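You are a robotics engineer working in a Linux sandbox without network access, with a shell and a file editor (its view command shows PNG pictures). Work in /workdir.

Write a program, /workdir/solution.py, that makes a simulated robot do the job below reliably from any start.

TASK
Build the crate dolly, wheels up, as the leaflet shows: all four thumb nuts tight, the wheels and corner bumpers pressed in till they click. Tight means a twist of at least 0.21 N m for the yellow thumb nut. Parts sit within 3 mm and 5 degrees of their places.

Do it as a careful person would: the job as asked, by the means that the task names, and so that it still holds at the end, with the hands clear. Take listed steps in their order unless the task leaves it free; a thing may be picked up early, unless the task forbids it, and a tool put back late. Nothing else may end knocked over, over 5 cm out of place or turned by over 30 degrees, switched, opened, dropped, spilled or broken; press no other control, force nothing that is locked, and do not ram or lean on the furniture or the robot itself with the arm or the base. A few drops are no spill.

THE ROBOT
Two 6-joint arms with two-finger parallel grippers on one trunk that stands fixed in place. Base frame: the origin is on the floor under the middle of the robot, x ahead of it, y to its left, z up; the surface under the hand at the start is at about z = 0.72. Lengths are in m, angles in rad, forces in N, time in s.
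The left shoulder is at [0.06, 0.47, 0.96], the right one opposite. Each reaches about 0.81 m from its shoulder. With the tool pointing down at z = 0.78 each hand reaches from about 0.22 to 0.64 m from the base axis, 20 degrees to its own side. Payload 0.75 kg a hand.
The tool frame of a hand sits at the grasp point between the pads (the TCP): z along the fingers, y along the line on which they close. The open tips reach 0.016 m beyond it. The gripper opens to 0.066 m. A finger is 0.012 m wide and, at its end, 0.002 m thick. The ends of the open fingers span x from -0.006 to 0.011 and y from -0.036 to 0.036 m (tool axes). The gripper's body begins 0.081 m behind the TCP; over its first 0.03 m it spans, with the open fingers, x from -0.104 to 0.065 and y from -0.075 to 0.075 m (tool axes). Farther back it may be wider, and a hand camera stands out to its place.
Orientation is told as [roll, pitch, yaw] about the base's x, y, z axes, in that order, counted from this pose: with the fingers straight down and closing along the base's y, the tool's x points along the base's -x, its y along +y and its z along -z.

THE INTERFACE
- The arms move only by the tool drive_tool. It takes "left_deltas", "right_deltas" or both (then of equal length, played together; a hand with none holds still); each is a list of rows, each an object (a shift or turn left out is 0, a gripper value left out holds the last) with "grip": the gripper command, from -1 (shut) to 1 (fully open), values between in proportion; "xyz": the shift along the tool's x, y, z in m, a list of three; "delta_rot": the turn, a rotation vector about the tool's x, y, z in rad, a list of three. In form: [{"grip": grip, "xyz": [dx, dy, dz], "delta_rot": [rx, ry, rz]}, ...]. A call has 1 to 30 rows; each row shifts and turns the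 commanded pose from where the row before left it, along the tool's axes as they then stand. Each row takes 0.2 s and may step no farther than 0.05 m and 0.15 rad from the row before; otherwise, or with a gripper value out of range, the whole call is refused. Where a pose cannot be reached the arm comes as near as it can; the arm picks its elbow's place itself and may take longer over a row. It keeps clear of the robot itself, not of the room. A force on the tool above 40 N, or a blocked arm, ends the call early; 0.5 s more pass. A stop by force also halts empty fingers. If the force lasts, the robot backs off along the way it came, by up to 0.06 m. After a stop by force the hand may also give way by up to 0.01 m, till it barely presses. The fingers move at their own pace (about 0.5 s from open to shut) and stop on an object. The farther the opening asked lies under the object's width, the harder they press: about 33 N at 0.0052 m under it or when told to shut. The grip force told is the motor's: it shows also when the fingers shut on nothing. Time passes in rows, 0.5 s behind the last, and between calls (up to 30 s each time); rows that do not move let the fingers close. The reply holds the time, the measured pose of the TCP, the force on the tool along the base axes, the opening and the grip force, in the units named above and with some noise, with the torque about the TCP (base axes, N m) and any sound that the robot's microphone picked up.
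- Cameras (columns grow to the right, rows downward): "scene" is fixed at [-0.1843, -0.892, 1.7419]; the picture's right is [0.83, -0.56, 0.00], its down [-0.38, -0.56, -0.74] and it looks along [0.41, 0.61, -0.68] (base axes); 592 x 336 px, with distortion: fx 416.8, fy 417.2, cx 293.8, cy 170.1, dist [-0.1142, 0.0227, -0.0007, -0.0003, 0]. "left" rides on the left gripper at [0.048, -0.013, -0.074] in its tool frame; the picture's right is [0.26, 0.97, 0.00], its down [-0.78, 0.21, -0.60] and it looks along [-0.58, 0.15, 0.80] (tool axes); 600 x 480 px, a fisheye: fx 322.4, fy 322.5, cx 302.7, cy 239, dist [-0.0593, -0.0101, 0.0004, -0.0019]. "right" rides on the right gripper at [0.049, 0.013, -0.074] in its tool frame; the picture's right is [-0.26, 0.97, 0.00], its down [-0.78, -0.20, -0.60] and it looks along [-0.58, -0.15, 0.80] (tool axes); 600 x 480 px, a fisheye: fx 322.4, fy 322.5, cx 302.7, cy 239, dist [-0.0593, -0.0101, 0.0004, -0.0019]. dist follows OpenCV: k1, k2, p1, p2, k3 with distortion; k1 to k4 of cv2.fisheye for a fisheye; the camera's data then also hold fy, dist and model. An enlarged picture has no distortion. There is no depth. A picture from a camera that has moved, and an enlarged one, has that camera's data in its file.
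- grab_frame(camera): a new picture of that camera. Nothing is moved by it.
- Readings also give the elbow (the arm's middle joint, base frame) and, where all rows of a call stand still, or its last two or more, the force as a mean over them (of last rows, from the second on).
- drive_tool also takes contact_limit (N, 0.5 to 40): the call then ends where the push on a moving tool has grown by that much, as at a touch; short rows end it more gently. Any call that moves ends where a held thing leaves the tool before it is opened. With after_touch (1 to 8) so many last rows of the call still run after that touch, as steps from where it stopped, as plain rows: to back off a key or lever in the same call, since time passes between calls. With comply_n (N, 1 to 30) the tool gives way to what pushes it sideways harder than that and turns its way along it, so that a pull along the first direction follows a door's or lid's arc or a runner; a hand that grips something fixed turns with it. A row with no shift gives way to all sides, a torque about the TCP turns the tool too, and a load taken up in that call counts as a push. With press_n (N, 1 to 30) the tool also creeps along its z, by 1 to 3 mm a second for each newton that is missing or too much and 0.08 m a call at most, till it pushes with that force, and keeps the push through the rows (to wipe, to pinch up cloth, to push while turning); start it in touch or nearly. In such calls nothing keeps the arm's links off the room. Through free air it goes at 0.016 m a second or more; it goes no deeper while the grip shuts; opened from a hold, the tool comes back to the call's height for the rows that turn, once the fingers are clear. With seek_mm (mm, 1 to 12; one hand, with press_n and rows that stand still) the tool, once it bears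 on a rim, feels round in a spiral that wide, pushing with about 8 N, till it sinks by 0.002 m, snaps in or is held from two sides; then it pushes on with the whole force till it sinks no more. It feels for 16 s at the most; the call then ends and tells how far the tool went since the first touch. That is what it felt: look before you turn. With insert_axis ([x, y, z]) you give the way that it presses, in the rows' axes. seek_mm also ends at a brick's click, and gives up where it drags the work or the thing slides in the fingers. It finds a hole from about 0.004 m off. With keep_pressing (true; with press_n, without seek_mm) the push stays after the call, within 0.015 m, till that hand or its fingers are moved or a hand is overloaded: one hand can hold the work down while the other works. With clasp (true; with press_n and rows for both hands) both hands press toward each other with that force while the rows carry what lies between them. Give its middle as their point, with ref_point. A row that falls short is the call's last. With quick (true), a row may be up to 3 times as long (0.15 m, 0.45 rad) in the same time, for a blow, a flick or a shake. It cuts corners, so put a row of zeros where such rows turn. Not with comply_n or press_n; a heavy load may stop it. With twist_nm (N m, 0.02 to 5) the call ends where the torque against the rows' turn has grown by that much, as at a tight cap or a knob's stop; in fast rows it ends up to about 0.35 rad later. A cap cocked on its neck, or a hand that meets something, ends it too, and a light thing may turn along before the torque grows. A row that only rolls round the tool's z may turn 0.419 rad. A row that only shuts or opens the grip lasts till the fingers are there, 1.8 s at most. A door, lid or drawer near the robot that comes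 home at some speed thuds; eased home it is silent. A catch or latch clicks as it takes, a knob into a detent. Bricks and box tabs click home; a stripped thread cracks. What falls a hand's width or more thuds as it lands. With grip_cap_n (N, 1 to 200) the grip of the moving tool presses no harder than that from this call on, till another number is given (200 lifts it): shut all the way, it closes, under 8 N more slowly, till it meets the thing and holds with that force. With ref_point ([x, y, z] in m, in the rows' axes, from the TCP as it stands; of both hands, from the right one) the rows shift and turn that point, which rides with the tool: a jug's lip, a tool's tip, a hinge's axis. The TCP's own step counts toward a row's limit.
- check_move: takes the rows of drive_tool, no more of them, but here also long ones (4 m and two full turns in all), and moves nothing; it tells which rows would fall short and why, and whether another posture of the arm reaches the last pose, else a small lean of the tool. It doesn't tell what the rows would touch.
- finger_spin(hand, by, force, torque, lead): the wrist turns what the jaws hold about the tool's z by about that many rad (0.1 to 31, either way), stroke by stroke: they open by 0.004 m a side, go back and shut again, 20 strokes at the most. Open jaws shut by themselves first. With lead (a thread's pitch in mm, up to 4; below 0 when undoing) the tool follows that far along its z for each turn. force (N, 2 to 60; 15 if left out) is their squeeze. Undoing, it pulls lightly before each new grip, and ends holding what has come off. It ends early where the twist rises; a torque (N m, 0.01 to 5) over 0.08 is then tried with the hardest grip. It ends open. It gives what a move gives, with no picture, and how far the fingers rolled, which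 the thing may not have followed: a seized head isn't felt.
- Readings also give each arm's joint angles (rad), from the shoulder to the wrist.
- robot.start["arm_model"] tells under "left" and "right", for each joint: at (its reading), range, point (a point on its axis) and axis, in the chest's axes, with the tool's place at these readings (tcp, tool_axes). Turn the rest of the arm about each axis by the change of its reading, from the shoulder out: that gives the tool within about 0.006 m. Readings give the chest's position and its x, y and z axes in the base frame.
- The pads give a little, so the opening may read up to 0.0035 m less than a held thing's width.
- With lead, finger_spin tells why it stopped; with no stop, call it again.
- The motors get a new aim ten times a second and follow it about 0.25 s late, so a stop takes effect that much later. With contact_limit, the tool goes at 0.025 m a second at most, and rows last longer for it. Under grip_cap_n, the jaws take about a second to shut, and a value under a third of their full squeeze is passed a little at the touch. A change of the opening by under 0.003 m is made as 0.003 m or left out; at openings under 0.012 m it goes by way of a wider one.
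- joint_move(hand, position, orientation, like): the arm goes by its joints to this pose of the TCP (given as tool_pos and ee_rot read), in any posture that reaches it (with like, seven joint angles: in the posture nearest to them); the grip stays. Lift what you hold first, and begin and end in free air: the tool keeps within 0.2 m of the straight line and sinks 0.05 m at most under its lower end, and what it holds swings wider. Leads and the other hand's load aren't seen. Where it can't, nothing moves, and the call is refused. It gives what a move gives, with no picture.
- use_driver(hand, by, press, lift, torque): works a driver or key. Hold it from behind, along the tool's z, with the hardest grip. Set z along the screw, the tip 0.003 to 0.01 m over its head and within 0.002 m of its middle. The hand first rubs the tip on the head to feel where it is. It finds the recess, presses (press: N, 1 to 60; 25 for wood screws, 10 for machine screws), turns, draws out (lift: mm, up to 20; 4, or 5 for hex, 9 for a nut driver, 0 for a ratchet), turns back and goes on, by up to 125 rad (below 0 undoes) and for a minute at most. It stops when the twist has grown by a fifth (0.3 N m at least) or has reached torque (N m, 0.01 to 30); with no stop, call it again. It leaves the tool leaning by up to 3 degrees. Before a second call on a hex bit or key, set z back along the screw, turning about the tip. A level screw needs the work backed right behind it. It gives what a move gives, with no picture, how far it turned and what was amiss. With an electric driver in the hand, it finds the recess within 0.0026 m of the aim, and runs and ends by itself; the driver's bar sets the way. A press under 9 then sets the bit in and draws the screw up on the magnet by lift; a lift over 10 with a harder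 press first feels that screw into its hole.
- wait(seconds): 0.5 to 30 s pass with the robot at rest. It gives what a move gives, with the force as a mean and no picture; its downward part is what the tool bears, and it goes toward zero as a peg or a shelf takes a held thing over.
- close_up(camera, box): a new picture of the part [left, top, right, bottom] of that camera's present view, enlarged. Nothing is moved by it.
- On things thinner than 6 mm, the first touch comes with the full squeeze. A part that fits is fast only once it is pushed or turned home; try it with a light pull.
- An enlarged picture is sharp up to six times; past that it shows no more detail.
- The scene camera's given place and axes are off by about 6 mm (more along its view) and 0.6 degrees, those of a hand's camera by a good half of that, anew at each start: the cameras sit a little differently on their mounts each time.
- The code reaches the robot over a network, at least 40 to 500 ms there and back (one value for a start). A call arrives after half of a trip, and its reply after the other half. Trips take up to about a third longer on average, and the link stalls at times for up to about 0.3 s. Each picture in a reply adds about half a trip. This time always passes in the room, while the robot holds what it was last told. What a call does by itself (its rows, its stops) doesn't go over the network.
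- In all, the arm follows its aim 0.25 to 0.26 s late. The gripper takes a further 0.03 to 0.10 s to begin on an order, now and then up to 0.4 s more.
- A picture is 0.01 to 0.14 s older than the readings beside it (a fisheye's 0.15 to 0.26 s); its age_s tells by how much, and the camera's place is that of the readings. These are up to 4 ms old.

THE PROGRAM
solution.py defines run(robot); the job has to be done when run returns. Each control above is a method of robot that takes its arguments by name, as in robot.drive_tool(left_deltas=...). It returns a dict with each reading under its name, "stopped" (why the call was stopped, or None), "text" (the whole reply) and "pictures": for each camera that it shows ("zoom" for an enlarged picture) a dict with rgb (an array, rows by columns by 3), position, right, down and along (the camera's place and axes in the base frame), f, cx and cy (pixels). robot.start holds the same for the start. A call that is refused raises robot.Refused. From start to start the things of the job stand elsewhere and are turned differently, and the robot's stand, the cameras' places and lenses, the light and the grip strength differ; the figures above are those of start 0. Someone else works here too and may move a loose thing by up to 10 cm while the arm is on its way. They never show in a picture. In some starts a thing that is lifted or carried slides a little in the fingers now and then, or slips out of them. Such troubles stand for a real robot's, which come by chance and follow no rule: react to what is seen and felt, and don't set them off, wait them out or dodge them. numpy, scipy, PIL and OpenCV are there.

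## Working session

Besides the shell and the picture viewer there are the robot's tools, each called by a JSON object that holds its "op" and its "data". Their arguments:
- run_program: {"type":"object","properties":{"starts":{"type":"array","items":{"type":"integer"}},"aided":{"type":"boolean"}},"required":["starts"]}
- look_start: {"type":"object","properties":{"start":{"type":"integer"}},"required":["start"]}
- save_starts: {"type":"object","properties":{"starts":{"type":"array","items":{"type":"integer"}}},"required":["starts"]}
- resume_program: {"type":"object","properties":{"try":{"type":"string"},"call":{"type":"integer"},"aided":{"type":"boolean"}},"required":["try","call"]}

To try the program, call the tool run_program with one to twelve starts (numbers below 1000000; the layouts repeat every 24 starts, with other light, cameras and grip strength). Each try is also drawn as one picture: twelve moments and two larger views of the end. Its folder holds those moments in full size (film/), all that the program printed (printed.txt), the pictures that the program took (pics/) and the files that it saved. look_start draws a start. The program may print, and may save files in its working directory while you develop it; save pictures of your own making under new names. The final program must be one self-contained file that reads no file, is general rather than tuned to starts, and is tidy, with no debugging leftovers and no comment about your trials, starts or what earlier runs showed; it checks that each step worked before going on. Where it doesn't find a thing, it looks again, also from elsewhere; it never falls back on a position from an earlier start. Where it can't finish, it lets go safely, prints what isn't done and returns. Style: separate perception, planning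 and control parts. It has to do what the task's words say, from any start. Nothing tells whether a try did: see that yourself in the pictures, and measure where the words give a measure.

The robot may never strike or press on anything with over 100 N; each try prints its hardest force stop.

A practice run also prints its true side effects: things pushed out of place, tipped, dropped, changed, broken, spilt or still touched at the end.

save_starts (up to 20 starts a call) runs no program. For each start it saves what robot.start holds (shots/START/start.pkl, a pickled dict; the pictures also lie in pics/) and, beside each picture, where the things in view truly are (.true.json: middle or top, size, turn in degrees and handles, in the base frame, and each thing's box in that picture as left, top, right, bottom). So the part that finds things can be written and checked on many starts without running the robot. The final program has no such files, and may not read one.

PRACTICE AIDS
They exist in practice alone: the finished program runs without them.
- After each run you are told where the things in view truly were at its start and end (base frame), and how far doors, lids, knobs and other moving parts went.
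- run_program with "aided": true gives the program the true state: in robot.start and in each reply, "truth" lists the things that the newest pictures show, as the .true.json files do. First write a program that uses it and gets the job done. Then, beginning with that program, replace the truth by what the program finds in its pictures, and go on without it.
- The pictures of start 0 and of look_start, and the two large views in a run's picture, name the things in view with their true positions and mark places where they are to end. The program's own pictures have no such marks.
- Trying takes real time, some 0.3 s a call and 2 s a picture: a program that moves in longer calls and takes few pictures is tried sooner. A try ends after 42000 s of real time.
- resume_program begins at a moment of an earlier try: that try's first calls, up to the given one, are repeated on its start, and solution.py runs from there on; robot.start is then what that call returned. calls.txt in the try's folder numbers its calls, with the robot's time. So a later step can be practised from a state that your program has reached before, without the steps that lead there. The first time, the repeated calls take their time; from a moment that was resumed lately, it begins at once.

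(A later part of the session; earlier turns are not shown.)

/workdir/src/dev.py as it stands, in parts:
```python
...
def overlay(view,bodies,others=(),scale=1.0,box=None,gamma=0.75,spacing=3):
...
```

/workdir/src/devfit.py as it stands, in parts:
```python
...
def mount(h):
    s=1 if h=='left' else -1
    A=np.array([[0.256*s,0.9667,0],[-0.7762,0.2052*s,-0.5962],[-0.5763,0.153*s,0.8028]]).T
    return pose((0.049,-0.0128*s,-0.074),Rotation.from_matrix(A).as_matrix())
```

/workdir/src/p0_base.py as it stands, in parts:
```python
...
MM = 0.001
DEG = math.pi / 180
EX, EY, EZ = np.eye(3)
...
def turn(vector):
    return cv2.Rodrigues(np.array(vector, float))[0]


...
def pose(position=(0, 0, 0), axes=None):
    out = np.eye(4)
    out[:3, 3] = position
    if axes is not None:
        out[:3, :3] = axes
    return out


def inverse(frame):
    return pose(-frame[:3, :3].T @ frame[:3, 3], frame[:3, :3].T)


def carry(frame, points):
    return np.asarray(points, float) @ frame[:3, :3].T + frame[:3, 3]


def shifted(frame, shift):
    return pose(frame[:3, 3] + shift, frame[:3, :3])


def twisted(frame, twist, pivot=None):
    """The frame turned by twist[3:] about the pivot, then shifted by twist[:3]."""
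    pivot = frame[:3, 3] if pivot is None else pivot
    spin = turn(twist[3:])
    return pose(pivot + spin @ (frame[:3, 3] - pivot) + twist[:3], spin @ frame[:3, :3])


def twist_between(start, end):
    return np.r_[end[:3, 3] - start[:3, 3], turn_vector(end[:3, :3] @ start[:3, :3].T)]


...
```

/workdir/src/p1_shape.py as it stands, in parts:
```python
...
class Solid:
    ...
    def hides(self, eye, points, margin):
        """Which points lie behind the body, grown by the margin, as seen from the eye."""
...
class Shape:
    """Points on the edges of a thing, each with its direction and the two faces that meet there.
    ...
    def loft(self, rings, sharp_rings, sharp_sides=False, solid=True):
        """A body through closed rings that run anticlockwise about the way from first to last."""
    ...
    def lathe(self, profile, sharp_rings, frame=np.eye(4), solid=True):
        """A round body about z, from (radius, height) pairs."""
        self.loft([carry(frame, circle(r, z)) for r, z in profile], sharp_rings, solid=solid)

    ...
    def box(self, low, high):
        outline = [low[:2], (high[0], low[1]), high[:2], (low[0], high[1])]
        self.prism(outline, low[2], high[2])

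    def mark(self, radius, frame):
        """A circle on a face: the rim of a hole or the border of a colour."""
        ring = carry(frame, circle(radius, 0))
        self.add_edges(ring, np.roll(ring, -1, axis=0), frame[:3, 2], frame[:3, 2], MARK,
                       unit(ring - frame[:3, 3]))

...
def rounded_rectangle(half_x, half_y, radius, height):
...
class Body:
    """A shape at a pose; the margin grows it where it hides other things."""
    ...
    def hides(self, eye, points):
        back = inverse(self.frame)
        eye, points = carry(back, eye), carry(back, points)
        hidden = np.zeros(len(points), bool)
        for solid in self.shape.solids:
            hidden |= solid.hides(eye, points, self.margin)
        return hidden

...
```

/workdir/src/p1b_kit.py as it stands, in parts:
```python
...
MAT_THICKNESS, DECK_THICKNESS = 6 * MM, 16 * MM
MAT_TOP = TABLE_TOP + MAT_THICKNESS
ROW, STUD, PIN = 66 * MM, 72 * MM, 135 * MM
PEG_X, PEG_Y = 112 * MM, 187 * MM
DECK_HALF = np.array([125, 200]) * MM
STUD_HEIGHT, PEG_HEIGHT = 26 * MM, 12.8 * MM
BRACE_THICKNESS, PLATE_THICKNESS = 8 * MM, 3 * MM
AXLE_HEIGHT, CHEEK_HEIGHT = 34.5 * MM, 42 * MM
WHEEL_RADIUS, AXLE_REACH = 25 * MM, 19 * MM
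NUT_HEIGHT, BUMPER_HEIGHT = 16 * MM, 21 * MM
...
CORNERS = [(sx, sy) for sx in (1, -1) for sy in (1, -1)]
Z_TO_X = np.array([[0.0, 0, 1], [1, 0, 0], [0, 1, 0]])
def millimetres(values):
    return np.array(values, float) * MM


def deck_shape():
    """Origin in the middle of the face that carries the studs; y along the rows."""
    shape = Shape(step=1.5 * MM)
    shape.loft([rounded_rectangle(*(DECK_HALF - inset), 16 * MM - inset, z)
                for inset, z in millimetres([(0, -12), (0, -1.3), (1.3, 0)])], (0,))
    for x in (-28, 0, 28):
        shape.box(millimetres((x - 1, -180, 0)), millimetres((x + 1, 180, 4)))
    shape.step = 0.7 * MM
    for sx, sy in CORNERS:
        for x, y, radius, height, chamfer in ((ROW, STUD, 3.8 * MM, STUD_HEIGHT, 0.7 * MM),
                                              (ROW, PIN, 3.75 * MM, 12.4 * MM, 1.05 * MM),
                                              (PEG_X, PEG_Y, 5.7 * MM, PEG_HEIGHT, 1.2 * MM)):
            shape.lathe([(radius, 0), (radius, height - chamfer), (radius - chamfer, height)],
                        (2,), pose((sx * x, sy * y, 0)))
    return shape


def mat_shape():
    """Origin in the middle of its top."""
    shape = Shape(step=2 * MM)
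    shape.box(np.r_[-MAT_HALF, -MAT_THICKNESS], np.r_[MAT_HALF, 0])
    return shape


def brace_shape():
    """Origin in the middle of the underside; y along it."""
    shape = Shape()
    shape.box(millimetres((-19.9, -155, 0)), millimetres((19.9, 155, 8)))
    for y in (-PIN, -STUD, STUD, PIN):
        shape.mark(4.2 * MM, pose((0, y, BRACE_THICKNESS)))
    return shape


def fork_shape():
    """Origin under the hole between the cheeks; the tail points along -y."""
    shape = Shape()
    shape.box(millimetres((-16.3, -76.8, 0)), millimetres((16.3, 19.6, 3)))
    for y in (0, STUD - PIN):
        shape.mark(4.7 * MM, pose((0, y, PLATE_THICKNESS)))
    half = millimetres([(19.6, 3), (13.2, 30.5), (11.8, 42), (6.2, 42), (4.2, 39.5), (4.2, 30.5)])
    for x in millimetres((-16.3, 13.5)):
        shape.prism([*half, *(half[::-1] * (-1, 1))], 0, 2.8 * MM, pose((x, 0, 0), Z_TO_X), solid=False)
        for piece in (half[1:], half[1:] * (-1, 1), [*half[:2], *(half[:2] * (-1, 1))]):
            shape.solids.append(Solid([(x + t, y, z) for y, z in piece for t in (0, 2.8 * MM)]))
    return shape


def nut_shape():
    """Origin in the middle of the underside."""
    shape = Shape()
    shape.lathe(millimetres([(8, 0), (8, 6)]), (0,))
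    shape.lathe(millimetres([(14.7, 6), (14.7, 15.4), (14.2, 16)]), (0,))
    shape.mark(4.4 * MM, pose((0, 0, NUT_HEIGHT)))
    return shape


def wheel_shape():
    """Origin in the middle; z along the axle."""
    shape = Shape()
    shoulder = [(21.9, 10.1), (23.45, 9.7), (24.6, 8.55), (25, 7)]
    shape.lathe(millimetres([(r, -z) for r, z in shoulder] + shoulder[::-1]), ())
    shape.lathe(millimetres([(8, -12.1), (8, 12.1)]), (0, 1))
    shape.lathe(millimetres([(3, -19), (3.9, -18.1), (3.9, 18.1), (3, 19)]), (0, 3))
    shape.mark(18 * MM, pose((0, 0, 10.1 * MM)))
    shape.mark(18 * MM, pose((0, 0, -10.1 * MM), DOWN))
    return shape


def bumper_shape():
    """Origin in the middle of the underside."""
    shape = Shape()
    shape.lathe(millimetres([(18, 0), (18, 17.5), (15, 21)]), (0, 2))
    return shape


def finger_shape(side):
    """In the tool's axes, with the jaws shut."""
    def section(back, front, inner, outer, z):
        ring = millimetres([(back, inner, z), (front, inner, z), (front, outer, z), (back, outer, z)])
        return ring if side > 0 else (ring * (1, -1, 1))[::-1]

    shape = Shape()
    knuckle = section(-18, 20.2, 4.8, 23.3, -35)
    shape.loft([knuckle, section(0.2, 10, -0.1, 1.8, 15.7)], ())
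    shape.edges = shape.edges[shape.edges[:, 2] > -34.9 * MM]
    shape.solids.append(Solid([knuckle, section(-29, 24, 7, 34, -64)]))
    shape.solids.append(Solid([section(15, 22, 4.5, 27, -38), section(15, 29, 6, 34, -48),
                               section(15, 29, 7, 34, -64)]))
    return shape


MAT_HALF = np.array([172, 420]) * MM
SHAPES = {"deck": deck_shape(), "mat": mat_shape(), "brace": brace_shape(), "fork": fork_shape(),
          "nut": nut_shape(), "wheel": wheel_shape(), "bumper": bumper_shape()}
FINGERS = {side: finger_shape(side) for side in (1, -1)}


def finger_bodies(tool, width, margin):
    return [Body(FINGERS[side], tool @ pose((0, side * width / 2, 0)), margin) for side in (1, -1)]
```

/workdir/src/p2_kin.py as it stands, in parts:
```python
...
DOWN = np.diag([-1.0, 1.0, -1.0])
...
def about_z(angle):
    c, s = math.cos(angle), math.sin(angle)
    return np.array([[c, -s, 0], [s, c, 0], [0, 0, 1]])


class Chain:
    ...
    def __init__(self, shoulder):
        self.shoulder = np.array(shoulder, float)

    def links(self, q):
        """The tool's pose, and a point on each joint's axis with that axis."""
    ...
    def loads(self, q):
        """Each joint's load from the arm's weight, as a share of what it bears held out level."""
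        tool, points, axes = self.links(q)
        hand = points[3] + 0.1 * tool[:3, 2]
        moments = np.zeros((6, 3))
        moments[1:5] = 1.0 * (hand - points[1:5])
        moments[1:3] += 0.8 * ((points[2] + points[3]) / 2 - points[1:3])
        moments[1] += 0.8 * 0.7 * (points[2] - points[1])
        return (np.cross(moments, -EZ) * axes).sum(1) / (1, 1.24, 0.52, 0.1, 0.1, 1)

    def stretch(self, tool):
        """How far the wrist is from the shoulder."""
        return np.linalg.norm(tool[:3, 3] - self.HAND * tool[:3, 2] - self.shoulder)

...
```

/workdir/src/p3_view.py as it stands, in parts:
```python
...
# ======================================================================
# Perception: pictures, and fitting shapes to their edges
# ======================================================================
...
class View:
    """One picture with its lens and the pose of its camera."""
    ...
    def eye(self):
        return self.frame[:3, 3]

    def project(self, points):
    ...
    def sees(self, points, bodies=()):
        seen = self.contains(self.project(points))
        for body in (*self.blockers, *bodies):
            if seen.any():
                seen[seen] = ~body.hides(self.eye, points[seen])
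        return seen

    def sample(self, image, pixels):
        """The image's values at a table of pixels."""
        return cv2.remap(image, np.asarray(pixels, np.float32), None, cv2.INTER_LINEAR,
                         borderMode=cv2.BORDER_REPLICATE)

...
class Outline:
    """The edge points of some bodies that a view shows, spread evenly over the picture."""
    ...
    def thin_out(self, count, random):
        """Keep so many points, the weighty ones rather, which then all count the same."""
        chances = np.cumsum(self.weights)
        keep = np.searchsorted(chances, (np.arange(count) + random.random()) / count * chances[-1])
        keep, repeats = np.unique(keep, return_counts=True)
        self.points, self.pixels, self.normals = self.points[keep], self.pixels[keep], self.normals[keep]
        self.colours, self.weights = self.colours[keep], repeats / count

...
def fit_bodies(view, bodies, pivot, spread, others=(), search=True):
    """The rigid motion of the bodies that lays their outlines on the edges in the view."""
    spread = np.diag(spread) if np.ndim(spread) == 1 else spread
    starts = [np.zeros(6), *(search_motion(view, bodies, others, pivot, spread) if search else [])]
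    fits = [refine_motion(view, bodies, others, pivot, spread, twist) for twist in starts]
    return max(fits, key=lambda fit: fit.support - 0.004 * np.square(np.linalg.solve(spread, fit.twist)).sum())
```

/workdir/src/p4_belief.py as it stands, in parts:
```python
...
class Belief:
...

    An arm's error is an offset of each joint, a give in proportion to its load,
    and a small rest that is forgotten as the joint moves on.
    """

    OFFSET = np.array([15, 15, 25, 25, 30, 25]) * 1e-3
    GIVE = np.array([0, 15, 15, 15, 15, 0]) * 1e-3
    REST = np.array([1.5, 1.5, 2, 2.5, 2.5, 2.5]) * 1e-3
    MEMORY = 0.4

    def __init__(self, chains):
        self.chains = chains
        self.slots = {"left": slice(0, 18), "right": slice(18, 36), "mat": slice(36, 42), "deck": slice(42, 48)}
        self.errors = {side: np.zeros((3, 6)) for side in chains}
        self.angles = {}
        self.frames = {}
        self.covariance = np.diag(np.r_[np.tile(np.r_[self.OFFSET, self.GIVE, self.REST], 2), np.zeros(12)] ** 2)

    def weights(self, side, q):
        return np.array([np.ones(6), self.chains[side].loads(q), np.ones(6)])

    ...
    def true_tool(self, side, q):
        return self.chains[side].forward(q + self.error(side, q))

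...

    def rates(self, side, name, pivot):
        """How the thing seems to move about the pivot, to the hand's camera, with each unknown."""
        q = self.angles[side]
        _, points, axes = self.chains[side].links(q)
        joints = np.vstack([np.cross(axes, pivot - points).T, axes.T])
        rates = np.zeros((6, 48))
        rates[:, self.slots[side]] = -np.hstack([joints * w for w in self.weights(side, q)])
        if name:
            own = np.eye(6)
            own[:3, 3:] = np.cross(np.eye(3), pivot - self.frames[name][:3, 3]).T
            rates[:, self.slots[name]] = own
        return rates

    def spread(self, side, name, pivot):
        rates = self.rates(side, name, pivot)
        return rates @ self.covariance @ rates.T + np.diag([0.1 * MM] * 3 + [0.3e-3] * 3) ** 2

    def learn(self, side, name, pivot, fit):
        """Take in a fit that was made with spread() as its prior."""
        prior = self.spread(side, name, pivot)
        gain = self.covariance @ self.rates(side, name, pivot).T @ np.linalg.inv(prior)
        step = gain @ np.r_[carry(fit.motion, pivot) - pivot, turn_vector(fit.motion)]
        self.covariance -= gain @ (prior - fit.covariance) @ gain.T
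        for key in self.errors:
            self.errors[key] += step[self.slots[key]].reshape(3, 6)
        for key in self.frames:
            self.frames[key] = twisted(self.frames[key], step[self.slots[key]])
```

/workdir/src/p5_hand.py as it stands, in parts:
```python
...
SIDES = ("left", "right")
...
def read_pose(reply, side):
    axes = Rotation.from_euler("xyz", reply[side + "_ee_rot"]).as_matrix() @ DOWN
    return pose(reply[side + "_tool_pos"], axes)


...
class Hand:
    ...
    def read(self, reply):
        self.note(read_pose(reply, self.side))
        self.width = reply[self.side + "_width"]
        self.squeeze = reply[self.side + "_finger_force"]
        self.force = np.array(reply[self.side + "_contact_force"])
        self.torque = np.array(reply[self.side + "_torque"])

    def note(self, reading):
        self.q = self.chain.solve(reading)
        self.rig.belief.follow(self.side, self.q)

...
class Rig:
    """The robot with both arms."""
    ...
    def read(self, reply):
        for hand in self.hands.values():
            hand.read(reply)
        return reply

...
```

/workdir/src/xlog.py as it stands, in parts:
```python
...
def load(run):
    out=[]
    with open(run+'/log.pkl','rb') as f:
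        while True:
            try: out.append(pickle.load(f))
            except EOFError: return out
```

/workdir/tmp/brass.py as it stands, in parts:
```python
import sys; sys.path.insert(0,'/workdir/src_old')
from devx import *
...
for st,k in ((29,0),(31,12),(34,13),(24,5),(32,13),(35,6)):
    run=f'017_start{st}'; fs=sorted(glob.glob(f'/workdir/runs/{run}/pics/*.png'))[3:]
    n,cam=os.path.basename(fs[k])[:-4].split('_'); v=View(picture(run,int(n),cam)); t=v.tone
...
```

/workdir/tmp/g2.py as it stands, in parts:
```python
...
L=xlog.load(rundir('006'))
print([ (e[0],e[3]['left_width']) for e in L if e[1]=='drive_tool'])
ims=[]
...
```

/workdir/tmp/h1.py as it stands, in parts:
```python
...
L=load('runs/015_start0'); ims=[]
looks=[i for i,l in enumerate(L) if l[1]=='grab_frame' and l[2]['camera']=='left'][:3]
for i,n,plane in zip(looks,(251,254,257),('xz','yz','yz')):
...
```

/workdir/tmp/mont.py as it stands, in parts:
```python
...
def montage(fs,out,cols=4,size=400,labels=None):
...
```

View /workdir/tmp/a.png

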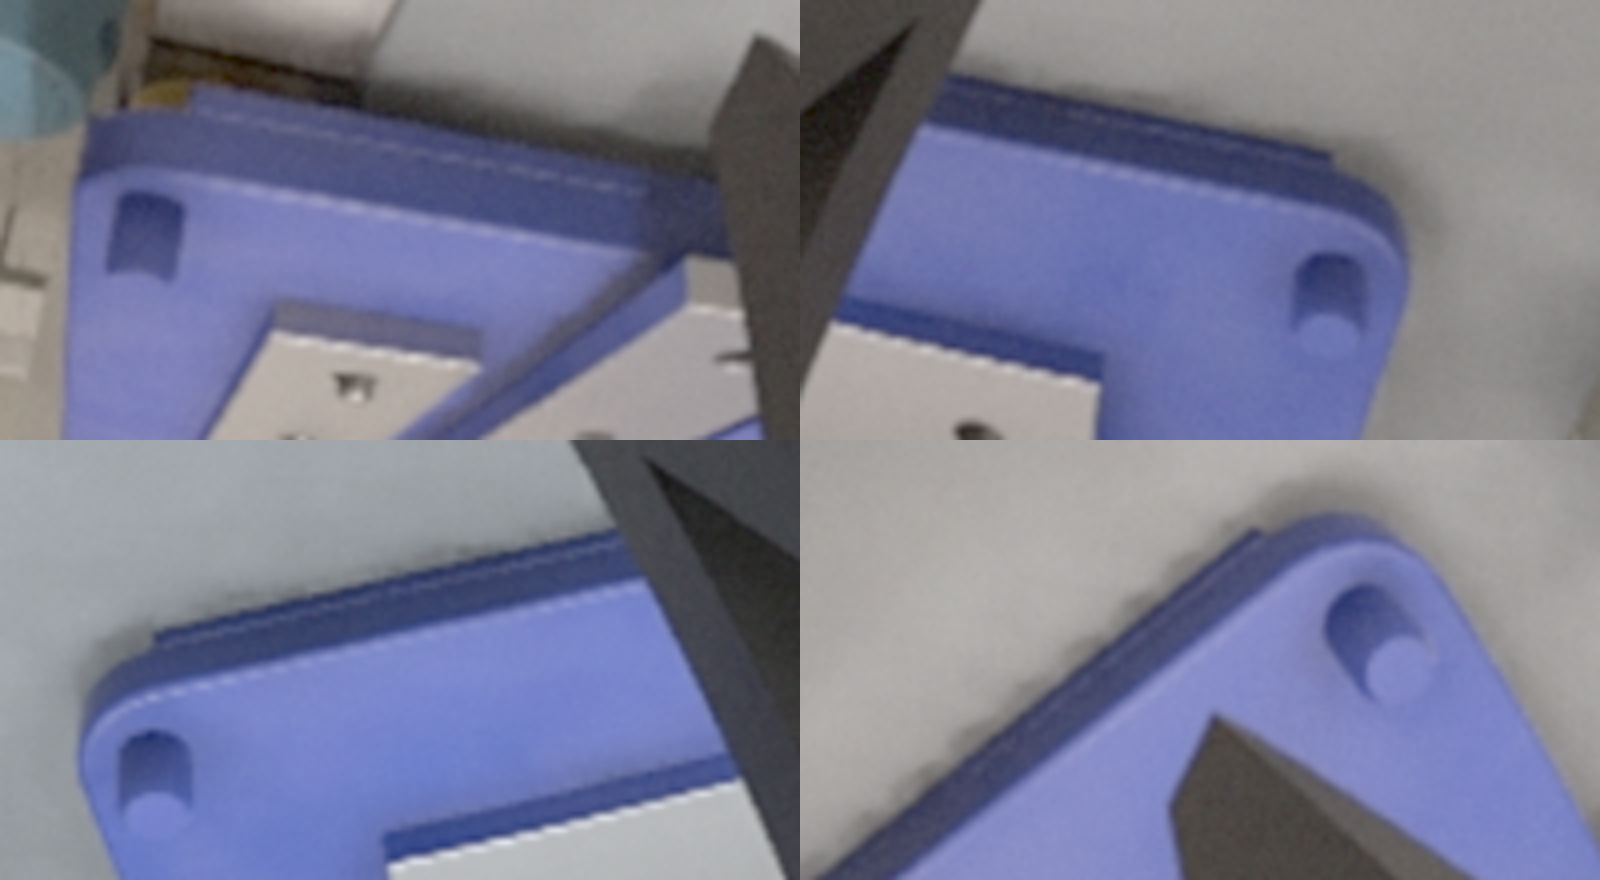

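```bash
cd /workdir && python3 - <<'E'
p='/workdir/src/p1b_kit.py'; s=open(p).read()
a=s.index('def deck_shape'); b=s.index('def fork_shape')
s=s[:a]+'''def deck_shape():
    """Origin in the middle of the face that carries the studs; y along the rows."""
    shape = Shape("blue", step=1.5 * MM)
    shape.loft([rounded_rectangle(*(DECK_HALF - inset), 16 * MM - inset, z)
                for inset, z in millimetres([(1.3, -10), (0, -8.7), (0, -1.3), (1.3, 0)])], ())
    for half in millimetres([(125, 184), (109, 200)]):
        lips = Shape("blue", step=1.5 * MM)
        lips.box(np.r_[-half, -DECK_THICKNESS], np.r_[half, -10 * MM])
        shape.edges = np.vstack([shape.edges, lips.edges[lips.edges[:, 2] < -10.1 * MM]])
        shape.solids += lips.solids
    shape.colour, shape.weight = None, 0.12
    for x in (-28, 0, 28):
        shape.box(millimetres((x - 1, -180, 0)), millimetres((x + 1, 180, 4)))
    shape.step, shape.weight = 0.7 * MM, 2.0
    for sx, sy in CORNERS:
        for x, y, radius, height, chamfer in ((ROW, STUD, 3.8 * MM, STUD_HEIGHT, 0.7 * MM),
                                              (ROW, PIN, 3.75 * MM, 12.4 * MM, 1.05 * MM),
                                              (PEG_X, PEG_Y, 5.7 * MM, PEG_HEIGHT, 1.2 * MM)):
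            shape.lathe([(radius, 0), (radius, height - chamfer), (radius - chamfer, height)],
                        (2,), pose((sx * x, sy * y, 0)))
    return shape


def mat_shape():
    """Origin in the middle of its top, with the blocks for the braces and the chocks for the wheels."""
    shape = Shape("dark", step=2 * MM, weight=0.6)
    shape.box(np.r_[-MAT_HALF, -MAT_THICKNESS], np.r_[MAT_HALF, 0])
    shape.step, shape.weight = 1 * MM, 1.0
    for middle, half, height in FIXTURES:
        shape.box(np.r_[middle - half, 0], np.r_[middle + half, height])
    return shape


def brace_shape():
    """Origin in the middle of the underside; y along it."""
    shape = Shape()
    shape.box(millimetres((-19.9, -155, 0)), millimetres((19.9, 155, 8)))
    shape.edges[:, 17] += 1.5 * (np.abs(shape.edges[:, 1]) > 154.9 * MM)
    shape.colour, shape.weight = "dark", 3.0
    for y in (-PIN, -STUD, STUD, PIN):
        shape.mark(4.2 * MM, pose((0, y, BRACE_THICKNESS)))
    return shape


'''+s[b:]
s=s.replace('''    shape = Shape()
    shape.box(millimetres((-16.3, -76.8, 0)), millimetres((16.3, 19.6, 3)))
    for y in (0, STUD - PIN):
        shape.mark(4.7 * MM, pose((0, y, PLATE_THICKNESS)))
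''','''    shape = Shape()
    for y in (0, STUD - PIN):
        shape.mark(4.7 * MM, pose((0, y, PLATE_THICKNESS)))
    shape.colour = "brass"
    shape.box(millimetres((-16.3, -76.8, 0)), millimetres((16.3, 19.6, 3)))
''')
a=s.index('def nut_shape'); b=s.index('def finger_shape')
s=s[:a]+'''def nut_shape():
    """Origin in the middle of the underside."""
    shape = Shape("yellow")
    shape.lathe(millimetres([(8, 0), (8, 6)]), (0,))
    shape.lathe(millimetres([(14.7, 6), (14.7, 15.4), (14.2, 16)]), (0,))
    shape.colour = None
    shape.mark(4.4 * MM, pose((0, 0, NUT_HEIGHT)))
    shape.mark(4.4 * MM, pose(axes=DOWN))
    return shape


def wheel_shape():
    """Origin in the middle; z along the axle."""
    shape = Shape("dark")
    shoulder = [(21.9, 10.1), (23.45, 9.7), (24.6, 8.55), (25, 7)]
    shape.lathe(millimetres([(r, -z) for r, z in shoulder] + shoulder[::-1]), ())
    shape.colour, shape.weight = None, 0.4
    shape.lathe(millimetres([(8, -12.1), (8, 12.1)]), (0, 1))
    shape.weight = 1.0
    shape.lathe(millimetres([(3, -19), (3.9, -18.1), (3.9, 18.1), (3, 19)]), (0, 3))
    shape.colour = "red"
    shape.mark(18 * MM, pose((0, 0, 10.1 * MM)))
    shape.mark(18 * MM, pose((0, 0, -10.1 * MM), DOWN))
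    return shape


def bumper_shape():
    """Origin in the middle of the underside."""
    shape = Shape("dark")
    shape.lathe(millimetres([(15, 0), (18, 3), (18, 18), (15, 21)]), ())
    shape.weight = 0.5
    shape.mark(6.5 * MM, pose(axes=DOWN))
    return shape


'''+s[b:]
s=s.replace('''MAT_HALF = np.array([172, 420]) * MM
''','''MAT_HALF = np.array([172, 420]) * MM
DECK_HOME = pose((39.5 * MM, 0, DECK_THICKNESS))
BLOCK_X, BLOCK_HALF, BLOCK_HEIGHT = -134.5 * MM, millimetres((24, 4)), 10 * MM
CHOCKS = millimetres([(x, y) for x in (15.5, 105.5) for y in (-328, 328)])
FIXTURES = ([(np.array([BLOCK_X, y]), BLOCK_HALF, BLOCK_HEIGHT) for y in millimetres((-272, -72, 72, 272))]
            + [(middle + (x, 0), millimetres((2, 10)), 4 * MM) for middle in CHOCKS for x in millimetres((-14, 14))])
''')
s=s.replace('AXLE_HEIGHT, CHEEK_HEIGHT = 34.5 * MM','AXLE_HEIGHT, CHEEK_HEIGHT = 33.5 * MM')
open(p,'w').write(s)

p='/workdir/src/p2_kin.py'; s=open(p).read()
s=s.replace('''        self.shoulder = np.array(shoulder, float)
''','''        self.shoulder = np.array(shoulder, float)
        self.payload = 0.0
''')
s=s.replace('''        """Each joint's load from the arm's weight, as a share of what it bears held out level."""''','''        """Each joint's load from the weight of arm and payload, as a share of what it bears held out level."""''')
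s=s.replace('''        moments[1:5] = 1.0 * (hand - points[1:5])
''','''        moments[1:5] = hand - points[1:5] + 1.2 * self.payload * (tool[:3, 3] - points[1:5])
''')
a=s.index('    def stretch')
s=s[:a]+'''    def wrist(self, tools):
        return tools[..., :3, 3] - self.HAND * tools[..., :3, 2] - self.shoulder

    def stretch(self, tools):
        """How far the wrist is from the shoulder."""
        return np.linalg.norm(self.wrist(tools), axis=-1)

    def solve(self, tools):
        """The joint angles for a pose or an array of poses, elbow up; out of reach, those of the straight arm."""
        x, y, z = np.moveaxis(self.wrist(tools), -1, 0)
        bend = (x * x + y * y + z * z - self.UPPER ** 2 - self.FORE ** 2) / (2 * self.UPPER * self.FORE)
        bend = np.arccos(np.clip(bend, -1, 1))
        lift = np.arctan2(np.hypot(x, y), z) - np.arctan2(
            self.FORE * np.sin(bend), self.UPPER + self.FORE * np.cos(bend))
        waist = np.arctan2(y, x)
        c, s, cw, sw = np.cos(lift + bend), np.sin(lift + bend), np.cos(waist), np.sin(waist)
        fore = np.stack([cw * c, sw * c, -s, -sw, cw, 0 * c, cw * s, sw * s, c], -1)
        rest = fore.reshape(*np.shape(x), 3, 3) @ tools[..., :3, :3]
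        return np.stack([waist, lift - self.CRANK, bend + self.CRANK,
                         np.arctan2(rest[..., 1, 2], rest[..., 0, 2]),
                         np.arccos(np.clip(rest[..., 2, 2], -1, 1)),
                         np.arctan2(rest[..., 2, 1], -rest[..., 2, 0])], -1)

    def allows(self, q, margin=0.0):
        return np.all((q > self.LOW + margin) & (q < self.HIGH - margin), axis=-1)
'''
open(p,'w').write(s)

p='/workdir/src/p4_belief.py'; s=open(p).read()
a=s.index('    def rates')
s=s[:a]+'''    def rates(self, side, name, pivot):
        """How the thing seems to move about the pivot, to the hand's camera, with each unknown."""
        q = self.angles[side]
        _, points, axes = self.chains[side].links(q)
        joints = np.vstack([np.cross(axes, pivot - points).T, axes.T])
        rates = np.zeros((6, 48))
        rates[:, self.slots[side]] = -np.hstack([joints * w for w in self.weights(side, q)])
        if name:
            own = np.eye(6)
            own[:3, 3:] = np.cross(np.eye(3), pivot - self.frames[name][:3, 3]).T
            rates[:, self.slots[name]] = own
        return rates

    def doubted(self, side, name, doubt):
        """The covariance, widened for an arm that has jumped or a deck that has been nudged."""
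        extra = np.zeros(48)
        extra[self.slots[side]][12:] = self.REST
        extra[self.slots["deck"]] = self.NUDGE * (name == "deck")
        return self.covariance + np.diag(np.square(doubt * extra))

    def spread(self, side, name, pivot, doubt=0):
        rates = self.rates(side, name, pivot)
        return rates @ self.doubted(side, name, doubt) @ rates.T + np.diag(self.BLUR ** 2)

    def learn(self, side, name, fit):
        """Take in what a fit tells, with as much doubt as its surprise calls for."""
        def likelihood(doubt):
            prior = self.spread(side, name, fit.pivot, doubt)
            mix = np.eye(6) + fit.information @ prior
            return fit.evidence @ prior @ np.linalg.solve(mix, fit.evidence) - np.linalg.slogdet(mix)[1]

        doubt = max((0, 1, 2, 4, 8), key=lambda d: likelihood(d) - 3 * math.log2(1 + d))
        rates = self.rates(side, name, fit.pivot)
        mix = np.eye(6) + fit.information @ self.spread(side, name, fit.pivot, doubt)
        self.covariance = self.doubted(side, name, doubt)
        gain = self.covariance @ rates.T @ np.linalg.inv(mix)
        step = gain @ fit.evidence
        self.covariance -= gain @ fit.information @ rates @ self.covariance
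        self.covariance = (self.covariance + self.covariance.T) / 2
        for key in self.errors:
            self.errors[key] += step[self.slots[key]].reshape(3, 6)
        for key in self.frames:
            self.frames[key] = twisted(self.frames[key], step[self.slots[key]])
        return doubt
'''
s=s.replace('''    MEMORY = 0.4
''','''    MEMORY = 0.4
    NUDGE = np.array([0.5, 0.5, 0.1, 0.3, 0.5, 2]) * 1e-3
    BLUR = np.array([0.15, 0.15, 0.15, 0.6, 0.6, 0.6]) * 1e-3
''')
open(p,'w').write(s)
E
cat > src/p4b_world.py <<'E'
from p0_base import *
from p1b_kit import *
# ======================================================================
# The state of the job: parts, seats, and what carries them
# ======================================================================

KINDS = ("brace", "fork", "nut", "wheel", "bumper")
COUNTS = {"brace": 2, "fork": 4, "nut": 4, "wheel": 4, "bumper": 4}


class Part:
    """A part at a pose on the mat or the deck, or in a hand."""

    def __init__(self, kind, carrier, local, score=0.0):
        self.kind, self.carrier, self.local, self.score = kind, carrier, local, score
        self.seat = None


class Seat:
    """A place on the deck for a part; a nut or a wheel goes onto the fork of its host seat."""

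    def __init__(self, kind, name, local, host=None):
        self.kind, self.name, self.local, self.host = kind, name, local, host
        self.part, self.done = None, False


def make_seats():
    rows = {1: "far", -1: "near"}
    seats = [Seat("brace", rows[sx], pose((sx * ROW, 0, 0))) for sx in rows]
    for sx, sy in CORNERS:
        name = rows[sx] + (" left" if sy > 0 else " right")
        fork = Seat("fork", name, pose((sx * ROW, sy * PIN, BRACE_THICKNESS), about_z((1 - sy) * math.pi / 2)))
        seats += [fork,
                  Seat("nut", name, pose((sx * ROW, sy * STUD, BRACE_THICKNESS + PLATE_THICKNESS)), fork),
                  Seat("wheel", name, fork.local @ pose((0, 0, AXLE_HEIGHT), Z_TO_X), fork),
                  Seat("bumper", name, pose((sx * PEG_X, sy * PEG_Y, 0)))]
    return seats


class World:
    def __init__(self, belief):
        self.belief = belief
        self.parts = []
        self.seats = make_seats()

    @property
    def mat(self):
        return self.belief.frames["mat"]

    @property
    def deck(self):
        return self.belief.frames["deck"]

    def carrier_frame(self, carrier):
        if carrier in self.belief.frames:
            return self.belief.frames[carrier]
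        return self.belief.true_tool(carrier, self.belief.angles[carrier])

    def frame(self, part):
        return self.carrier_frame(part.carrier) @ part.local

    def put(self, part, frame, carrier=None):
        part.carrier = carrier or ("deck" if self.over_deck(frame[:3, 3]) else "mat")
        part.local = inverse(self.carrier_frame(part.carrier)) @ frame

    def loose(self, kind=None):
        return [p for p in self.parts if not p.seat and p.carrier in ("mat", "deck") and kind in (None, p.kind)]

    def over_deck(self, points):
        local = carry(inverse(self.deck), points)
        return (np.abs(local[..., :2]) < DECK_HALF).all(-1)

    def over_mat(self, points, margin=0.0):
        return (np.abs(carry(inverse(self.mat), points)[..., :2]) < MAT_HALF + margin).all(-1)

    def ground(self, points):
        """The height of the table, the mat or the deck under these points."""
        flat = np.asarray(points)[..., :2]
        deck, mat = (frame[2, 3] - (flat - frame[:2, 3]) @ frame[:2, 2] / frame[2, 2] for frame in (self.deck, self.mat))
        level = np.concatenate([flat, mat[..., None]], -1)
        return np.where(self.over_deck(level), deck, mat - MAT_THICKNESS * ~self.over_mat(level))

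    def body(self, thing, margin=-0.3 * MM, weight=1.0):
        if thing in ("mat", "deck"):
            return Body(SHAPES[thing], self.belief.frames[thing], margin, weight)
        return Body(SHAPES[thing.kind], self.frame(thing), margin, weight)

    def bodies(self, margin=0.0, without=()):
        return [self.body(thing, margin) for thing in ("deck", *self.parts) if thing not in without]
E
cat > src/p6_sight.py <<'E'
from p0_base import *
from p1b_kit import *
from p3_view import *
from p4b_world import *
from p5_hand import *
# ======================================================================
# Perception: finding the deck and the parts
# ======================================================================

TABLE_LOW, TABLE_HIGH = np.array([0.225, -0.70]), np.array([0.80, 0.64])


def table_grid(cell, low=TABLE_LOW, high=TABLE_HIGH):
    xs, ys = np.meshgrid(np.arange(low[0], high[0], cell), np.arange(low[1], high[1], cell), indexing="ij")
    return np.stack([xs, ys, np.full_like(xs, MAT_TOP)], -1)


def find_deck(views):
    """The pose of the blue rectangle of the deck's size, and how well the views agree with it."""
    cell = 5 * MM
    grid = shifted_points(table_grid(cell, TABLE_LOW - 0.08), DECK_THICKNESS)
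    votes, voters = np.zeros(grid.shape[:2]), np.zeros(grid.shape[:2])
    for view in views:
        pixels = view.project(grid)
        blue = view.sample(view.colour("blue"), pixels)
        seen = view.sees(grid.reshape(-1, 3)).reshape(blue.shape)
        seen &= (blue > 0.5) | (view.sample(view.tone, pixels).mean(2) > 4.2)
        votes += seen * (2 * blue - 1)
        voters += seen
    votes = (votes / np.maximum(voters, 1)).astype(np.float32)
    around = table_grid(cell, (-0.3, -0.3), (0.3 + cell / 2,) * 2)
    found = []
    for yaw in np.arange(-30, 31, 3) * DEG:
        beyond = (np.abs(around @ about_z(yaw))[..., :2] - DECK_HALF).max(-1)
        pattern = np.where(beyond < 0, 1, np.where(beyond < 0.035, -1, 0)).astype(np.float32)
        match = cv2.filter2D(votes, -1, pattern / np.abs(pattern).sum(), borderType=cv2.BORDER_CONSTANT)
        found.append((match.max(), pose(grid.reshape(-1, 3)[match.argmax()], about_z(yaw))))
    return max(found, key=lambda item: item[0])


def shifted_points(points, rise):
    return points + rise * EZ


def resting(kind, tilts, turns, period=2 * math.pi, axis=EY):
    """Poses of a part that lies on the plane z = 0 with its middle over the origin."""
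    points = SHAPES[kind].edges[:, :3]
    middle = (points.min(0) + points.max(0)) / 2
    poses = []
    for tilt in tilts:
        for yaw in np.arange(turns) * period / turns:
            axes = about_z(yaw) @ turn(axis * tilt * DEG)
            poses.append(pose(np.r_[-(axes @ middle)[:2], -(points @ axes[2]).min()], axes))
    return poses


class Looks:
    """How to find one kind of part: its colour, the size and height of that patch, and the ways it may lie."""

    def __init__(self, colour, size, height, least, reach, blur, usual, rare):
        self.colour, self.size, self.height, self.least = colour, size, height, least
        self.blur, self.usual, self.rare = blur, usual, rare
        self.shifts = table_grid(0.9 * blur * MM, (-reach, -reach), (reach + MM,) * 2).reshape(-1, 3) * (1, 1, 0)


LOOKS = {
    "brace": Looks("light", 0.02, 0.014, 0.9, 0.12, 16,
                   resting("brace", [0], 24, math.pi), resting("brace", [90], 24, math.pi)),
    "fork": Looks("brass", 0.018, 0.012, 0.25, 0.036, 4,
                  resting("fork", [0], 36), resting("fork", [90, -90], 24) + resting("fork", [147], 24, axis=EX)),
    "nut": Looks("yellow", 0.013, 0.014, 0.3, 0.011, 4,
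                 resting("nut", [0], 1), resting("nut", [38, 90], 10) + resting("nut", [180], 1)),
    "wheel": Looks("red", 0.015, 0.027, 0.1, 0.018, 4,
                   resting("wheel", [0], 1) + resting("wheel", [90], 12, math.pi), resting("wheel", [24], 8)),
    "bumper": Looks("dark", 0.016, 0.013, 0.7, 0.011, 4,
                    resting("bumper", [0], 1), resting("bumper", [15, 90], 10) + resting("bumper", [180], 1)),
}


class Sight:
    """Takes pictures with the hands and keeps the belief and the world up to date with them."""

    SURE, SHOWN, GONE = 0.6, 0.42, 0.2

    def __init__(self, rig, world):
        self.rig, self.belief, self.world = rig, rig.belief, world
        for side, hand in rig.hands.items():
            view = View(rig.robot.start["pictures"][side])
            hand.given_mount = hand.mount = inverse(read_pose(rig.robot.start, side)) @ view.frame

    def take(self, hand, picture=None):
        view = View(picture or self.rig.robot.grab_frame(camera=hand.side)["pictures"][hand.side])
        hand.note(view.frame @ inverse(hand.given_mount))
        self.place(hand, view)
        return view

    def place(self, hand, view):
        tool = hand.tool
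        view.frame = tool @ hand.mount
        view.blockers = finger_bodies(tool, hand.width, 2.5 * MM)

    def calibrate(self, hand, view):
        """Find how the camera sits on its mount from where it shows the fingers."""
        view.frame, view.blockers = hand.mount, []
        fit = fit_bodies(view, finger_bodies(np.eye(4), hand.width, -0.3 * MM), hand.mount[:3, 3],
                         np.r_[[3 * MM] * 3, [0.004] * 3])
        if fit.support > self.SHOWN:
            hand.mount = inverse(fit.motion) @ hand.mount
        self.place(hand, view)
        return fit

    def anchor(self, hand, view, name):
        """Fit the mat or the deck, and learn from it where it and the hand are."""
        seated = [part for part in self.world.parts if part.seat] if name == "deck" else []
        bodies = [self.world.body(name), *(self.world.body(part, weight=0.4) for part in seated)]
        others = self.world.bodies(2.5 * MM, without=(name, *seated))
        pivot = hand.tool[:3, 3]
        spread = np.linalg.cholesky(self.belief.spread(hand.side, name, pivot, doubt=3))
        fit = fit_bodies(view, bodies, pivot, spread, others)
        fit.taken = fit.count > 40 and fit.support > self.SHOWN
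        if fit.taken:
            fit.doubt = self.belief.learn(hand.side, name, fit)
            self.place(hand, view)
        return fit

    def look(self, hand):
        view = self.take(hand)
        view.anchors = {name: self.anchor(hand, view, name) for name in ("deck", "mat")}
        return view

    def refit(self, view, part, spread, frame=None):
        """The part's pose near the given or the known one, and the fit that found it."""
        frame = self.world.frame(part) if frame is None else frame
        fit = fit_bodies(view, [Body(SHAPES[part.kind], frame)], carry(frame, MIDDLES[part.kind]), spread,
                         self.world.bodies(without=(part,)))
        return fit.motion @ frame, fit

    def share_seen(self, view, kind, frame, others):
        """How much of a part at this pose nothing hides."""
        return view.sees(carry(frame, SHAPES[kind].outline(carry(inverse(frame), view.eye))[0][::5]), others).mean()

    def patches(self, view, kind):
        """Places on the table that stand out in the colour of this kind of part."""
        looks, cell = LOOKS[kind], 4 * MM
        grid = table_grid(cell, np.maximum(TABLE_LOW, view.eye[:2] - 0.36), np.minimum(TABLE_HIGH, view.eye[:2] + 0.36))
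        if min(grid.shape[:2]) < 3:
            return []
        grid[..., 2] = self.world.ground(grid) + looks.height
        seen = view.sees(grid.reshape(-1, 3)).reshape(grid.shape[:2]).astype(np.float32)
        colour = view.sample(view.colour(looks.colour), view.project(grid))
        inner, outer = (cv2.GaussianBlur(colour * seen, (0, 0), size) / (cv2.GaussianBlur(seen, (0, 0), size) + 1e-3)
                        for size in (0.5 * looks.size / cell, 1.8 * looks.size / cell))
        contrast = (inner - outer) * seen
        peaks = (contrast > looks.least) & (contrast >= cv2.dilate(contrast, np.ones((9, 9), np.uint8)))
        return grid[peaks][np.argsort(-contrast[peaks])]

    def best_pose(self, view, kind, point, rests, others):
        """The best fit of a part that lies near the point in one of these ways."""
        looks, trials = LOOKS[kind], []
        ground = np.r_[point[:2], self.world.ground(point)]
        for rest in rests:
            frame = shifted(rest, ground)
            outline = Outline(view, [Body(SHAPES[kind], frame)], spacing=5.0)
            if len(outline) > 10:
                outline.thin_out(70, np.random.default_rng(0))
                shifts = view.project(outline.points[:, None] + looks.shifts) - outline.pixels[:, None]
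                scores = outline.scores(shifts.astype(np.float32), looks.blur)
                trials.append((scores.max(), shifted(frame, looks.shifts[scores.argmax()])))
        best = (0.0, None)
        for _, frame in sorted(trials, key=lambda trial: -trial[0])[:3]:
            middle = carry(frame, MIDDLES[kind])
            flat = self.world.over_mat(middle, -0.03) or not self.world.over_mat(middle, 0.03)
            rise, lean = (1.5 * MM, 0.03) if flat and not self.world.over_deck(middle) else (4 * MM, 0.12)
            spread = np.array([0.8 * looks.blur * MM] * 2 + [rise, lean, lean, 0.1])
            fit = fit_bodies(view, [Body(SHAPES[kind], frame)], middle, spread, others, search=kind == "brace")
            score = fit.support * min(1, 1.3 * self.share_seen(view, kind, fit.motion @ frame, others))
            best = max(best, (score, fit.motion @ frame), key=lambda item: item[0])
        return best

    def identify(self, view, kind, point, without=()):
        """The score and the pose of a part of this kind near the point."""
        others = [body for body in self.world.bodies(without=without)
                  if np.linalg.norm(body.frame[:2, 3] - point[:2]) < 0.3]
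        score, frame = self.best_pose(view, kind, point, LOOKS[kind].usual, others)
        if 0.1 < score < self.SURE + 0.1:
            rare_score, rare_frame = self.best_pose(view, kind, point, LOOKS[kind].rare, others)
            if rare_score > score + 0.06:
                return rare_score, rare_frame
        return score, frame
E
python3 - <<'E'
p='/workdir/src/p1b_kit.py'; s=open(p).read()
s=s.replace('''FINGERS = {''','''MIDDLES = {kind: (shape.edges[:, :3].min(0) + shape.edges[:, :3].max(0)) / 2 for kind, shape in SHAPES.items()}
FINGERS = {''')
open(p,'w').write(s)
E
cat > src/replay.py <<'E'
"""development: look at the pictures of a logged run again"""
import sys,time,pickle,glob,os,json
from p6_sight import *
from dev import overlay,montage
from xlog import load
cv2.setNumThreads(1)
np.set_printoptions(precision=1,suppress=True,linewidth=220)
class Fake: pass
def pic(f):
    p=json.load(open(f[:-4]+'.json')); p['rgb']=cv2.imread(f)[:,:,::-1].copy(); return p
def replay(run):
    d=glob.glob(f'/workdir/runs/{run}')[0]; log=load(d); fs=sorted(glob.glob(d+'/pics/*.png'))
    r=Fake(); r.start=log[0][3]
    for f in fs[:3]: r.start['pictures'][os.path.basename(f)[4:-4]]=pic(f)
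    rig=Rig(r); w=World(rig.belief); s=Sight(rig,w)
    def frames():
        k=3
        for n,name,kw,rep,t in log[1:]:
            if name in('grab_frame','close_up'):
                f=fs[k]; k+=1
                if kw['camera']!='scene' and name=='grab_frame': yield n,rig.hands[kw['camera']],pic(f)
            elif 'left_width' in rep: rig.read(rep)
    return r,rig,w,s,frames()
def begin(r,rig,w,s):
    vs=[s.take(rig.hands[c],r.start['pictures'][c]) for c in SIDES]
    sc,D=find_deck(vs+[View(r.start['pictures']['scene'])])
    rig.belief.place('deck',D,[.015,.015,.0003,.001,.001,.04]); rig.belief.place('mat',D@inverse(DECK_HOME),[.003,.003,.0003,.0005,.0005,.005])
    C=rig.belief.covariance; a,b=rig.belief.slots['deck'],rig.belief.slots['mat']
    T=np.diag([1,1,0,0,0,1.])@C[a,a]; C[b,b]+=T; C[a,b]=C[b,a]=T
    for y in (-.172,.172): w.parts.append(Part('brace','mat',pose((BLOCK_X,y,BLOCK_HEIGHT))))
    return vs
E
cat > tmp/t_anchor.py <<'E'
import sys; sys.path.insert(0,'/workdir/src')
from replay import *
OFF={0:(0,0),2:(0,0),9:(0,0),11:(0,0),17:(0,0),1:(0,-.05),4:(0,.05),20:(0,.05),13:(0,-.1),3:(.05,.05),7:(.05,.05),12:(.05,.05),15:(.05,.05),16:(.05,.05),21:(.05,0),23:(.05,0),8:(.05,-.05),22:(.05,-.05),6:(.05,-.1),5:(.1,.05),14:(.1,.05),18:(.1,.1),19:(.1,-.05),10:(.1,-.1)}
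for st in map(int,sys.argv[1:]):
    r,rig,w,s,frames=replay(f'017_start{st}'); begin(r,rig,w,s); done=set(); o=''; t=time.time(); ims=[]
    for n,h,p in frames:
        v=s.take(h,p)
        if h.side not in done: f=s.calibrate(h,v); done.add(h.side); o+='\n  cal %.2f'%f.support
        o+=' |'
        for name in ('deck','mat'):
            f=s.anchor(h,v,name); o+=' %s%.2f%s'%(name[0],f.support,'x' if not f.taken else '!%d'%f.doubt if f.doubt else '') if f.count else ''
        ims.append(overlay(v,[w.body('deck'),w.body('mat')],w.bodies(without=('deck',)))[:400])
    print(st,'%.1fs'%(time.time()-t),'deck',twist_between(pose((.481+OFF[st%24][0],-.03+OFF[st%24][1],.742)),w.deck)*1000,'rel',twist_between(DECK_HOME,inverse(w.mat)@w.deck)*1000,o)
montage([ims[i] for i in (0,1,5,8,9,13)],'/workdir/tmp/a.png',3,600)
E
OPENBLAS_NUM_THREADS=1 python3 tmp/t_anchor.py 24 25 26 27 28 29 30 31 32 33 34 35
```

```text
24 4.0s deck [-4.   0.7 -0.  -0.1  1.7  3. ] rel [ 1.5  0.3  0.  -0.3  1.8 -0.6] 
  cal 0.88 | d0.57 m0.42x | d0.58 m0.65 | d0.35x m0.56 | m0.77 | m0.40x | d0.46 m0.40x | d0.59 m0.59 | m0.50
  cal 0.89 | d0.63 m0.45 | d0.56 m0.71 | d0.43 m0.65 | d0.27x m0.74 | d0.16x m0.45 | d0.50 m0.53 | d0.55 m0.50 | m0.49
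25 3.7s deck [ 0.5 -3.2 -0.1  0.4  1.  -2.3] rel [ 2.  -0.8 -0.1  0.5  1.4  2.4] 
  cal 0.93 | d0.70 m0.46 | d0.60 m0.73!1 | d0.54 m0.62 | m0.83 | m0.30x | d0.56 m0.42x | d0.58 m0.54!1 | m0.65
  cal 0.93 | d0.73 m0.41x | d0.59 m0.75!1 | d0.54 m0.63 | m0.72 | m0.70 | d0.61 m0.49 | d0.59 m0.51 | m0.74
26 4.0s deck [ 0.5  4.9 -0.1  0.1  0.8  4.9] rel [ 1.3  0.4 -0.3  0.1  1.1  0.7] 
  cal 0.91 | d0.67 m0.46 | d0.57 m0.80 | d0.53 m0.64 | m0.80 | m0.50 | d0.57 m0.49 | d0.49 m0.61 | m0.83
  cal 0.94 | d0.69 m0.36x | d0.57 m0.69 | d0.51 m0.58!2 | d0.45x m0.57 | d0.30x m0.46 | d0.52 m0.50 | d0.48 m0.60 | m0.55
27 4.0s deck [ 1.8 -1.8 -0.3  0.7 -0.2 -8.2] rel [ 0.3 -0.9 -0.5  1.1 -0.1 -2. ] 
  cal 0.94 | d0.71 m0.46 | d0.61 m0.59 | d0.50 m0.57 | d0.48x m0.71 | d0.67x m0.40x | d0.61 m0.31x | d0.70 m0.49!1 | m0.58
  cal 0.92 | d0.66 m0.32x | d0.60 m0.60!1 | d0.48!2 m0.55!2 | d0.49x m0.59 | d0.71x m0.36x | d0.55 m0.41x | d0.72 m0.55 | m0.77
28 3.7s deck [ 1.8 -0.1 -0.3  0.8 -0.2 -0.6] rel [ 1.1  0.1 -0.5  1.1  0.1 -1.8] 
  cal 0.91 | d0.59 m0.34x | d0.54 m0.63 | d0.50 m0.58 | m0.67 | m0.50 | d0.47 m0.40x | d0.56 m0.41x | m0.48
  cal 0.92 | d0.67 m0.44 | d0.62 m0.73 | d0.45!2 m0.60 | m0.45 | m0.51 | d0.62 m0.50 | d0.56 m0.55 | m0.62
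29 3.7s deck [-2.7 -3.3 -0.4  0.1  0.6 -4.3] rel [ 1.5 -0.  -0.7 -0.   0.7  0.7] 
  cal 0.92 | d0.60 m0.48 | d0.56 m0.80 | d0.49 m0.66 | m0.80 | m0.58 | d0.54 m0.50 | d0.66 m0.55 | m0.74
  cal 0.93 | d0.66 m0.52!1 | d0.60 m0.77 | d0.48 m0.64 | m0.71 | m0.44 | d0.58 m0.46!1 | d0.70 m0.56!1 | m0.75
30 3.7s deck [ 6.6  7.8 -0.5  0.2  0.7  9.2] rel [ 1.2  0.5 -0.8  0.5  0.9 -3.7] 
  cal 0.93 | d0.65 m0.47 | d0.60 m0.59 | d0.45 m0.61 | m0.75 | m0.52 | d0.59 m0.51!4 | d0.65 m0.57 | m0.59
  cal 0.90 | d0.58 m0.34x | d0.58 m0.65!1 | d0.47!2 m0.54 | m0.52 | m0.44 | d0.58 m0.50!1 | d0.64 m0.54 | m0.61
31 3.9s deck [ 5.   2.3 -0.1  0.3  0.7 -0.2] rel [ 0.8 -0.2 -0.1  0.4  0.5 -2.1] 
  cal 0.88 | d0.63 m0.47 | d0.60 m0.63!1 | d0.48 m0.59 | d0.28x m0.73 | d0.33x m0.45 | d0.53 m0.39x | d0.68 m0.49!1 | m0.71
  cal 0.94 | d0.51 m0.49 | d0.58!2 m0.65 | d0.45 m0.54 | m0.64 | m0.58 | d0.54 m0.49!1 | d0.67 m0.49 | m0.50
32 3.8s deck [ 2.2 -1.5 -0.1 -0.6  0.9 -3.4] rel [ 1.   0.3 -0.  -0.8  0.9 -1.5] 
  cal 0.94 | d0.65 m0.33x | d0.59 m0.54 | d0.44 m0.51!1 | m0.47 | m0.39x | d0.55 m0.40x | d0.63 m0.58 | m0.71
  cal 0.75 | d0.48 m0.34x | d0.54 m0.52 | d0.39x m0.52 | m0.53 | m0.48 | d0.47 m0.49 | d0.61 m0.46 | m0.53
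33 4.0s deck [ 3.  -1.5 -0.2  0.3  1.1  1.9] rel [ 1.5 -0.6 -0.3  0.2  1.5 -0. ] 
  cal 0.86 | d0.65 m0.48 | d0.56 m0.70 | d0.47 m0.56 | d0.47x m0.75 | d0.53x m0.42x | d0.56 m0.44 | d0.55 m0.62 | m0.68
  cal 0.95 | d0.67 m0.37x | d0.55 m0.68 | d0.51 m0.59 | d0.42x m0.78 | m0.49 | d0.57 m0.53 | d0.45 m0.63 | m0.83
34 3.5s deck [-4.8 -0.8 -0.1  0.5  0.9 -0.1] rel [ 0.7 -0.9 -0.2  0.6  1.2 -0.1] 
  cal 0.93 | d0.67 m0.42x | d0.57 m0.78 | d0.55 m0.61 | m0.90 | m0.32x | d0.45 m0.43 | d0.67 m0.55 | m0.90
  cal 0.90 | d0.56 m0.30x | d0.62 m0.75 | d0.47 m0.60 | m0.58 | m0.65 | d0.58 m0.50 | d0.67 m0.54 | m0.84
35 3.3s deck [  9.   -8.4  -0.3  -0.1   1.2 -17. ] rel [ 1.7 -0.5 -0.5 -0.1  1.7 -0.7] 
  cal 0.89 | d0.70 m0.37x | d0.57 m0.64 | d0.56 m0.61 | d0.59x m0.72 | d0.17x m0.45 | d0.52 m0.41x | d0.66 m0.42 | m0.43
  cal 0.93 | d0.62 m0.37x | d0.64 m0.70 | d0.56 m0.62 | m0.90 | m0.50 | d0.60 m0.49 | d0.59 m0.59 | m0.97
```

```bash
cd /workdir && ls src && python3 - <<'E'
import cv2,numpy as np
a=cv2.imread('tmp/a.png'); cv2.imwrite('tmp/a.png',np.vstack([a[:400],a[600:1000]]))
E
```

```text
__pycache__
dev.py
devarm.py
devfit.py
devparts.py
devx.py
p0_base.py
p1_shape.py
p1b_kit.py
p2_kin.py
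p3_view.py
p4_belief.py
p4b_world.py
p5_hand.py
p6_sight.py
replay.py
xlog.py
```

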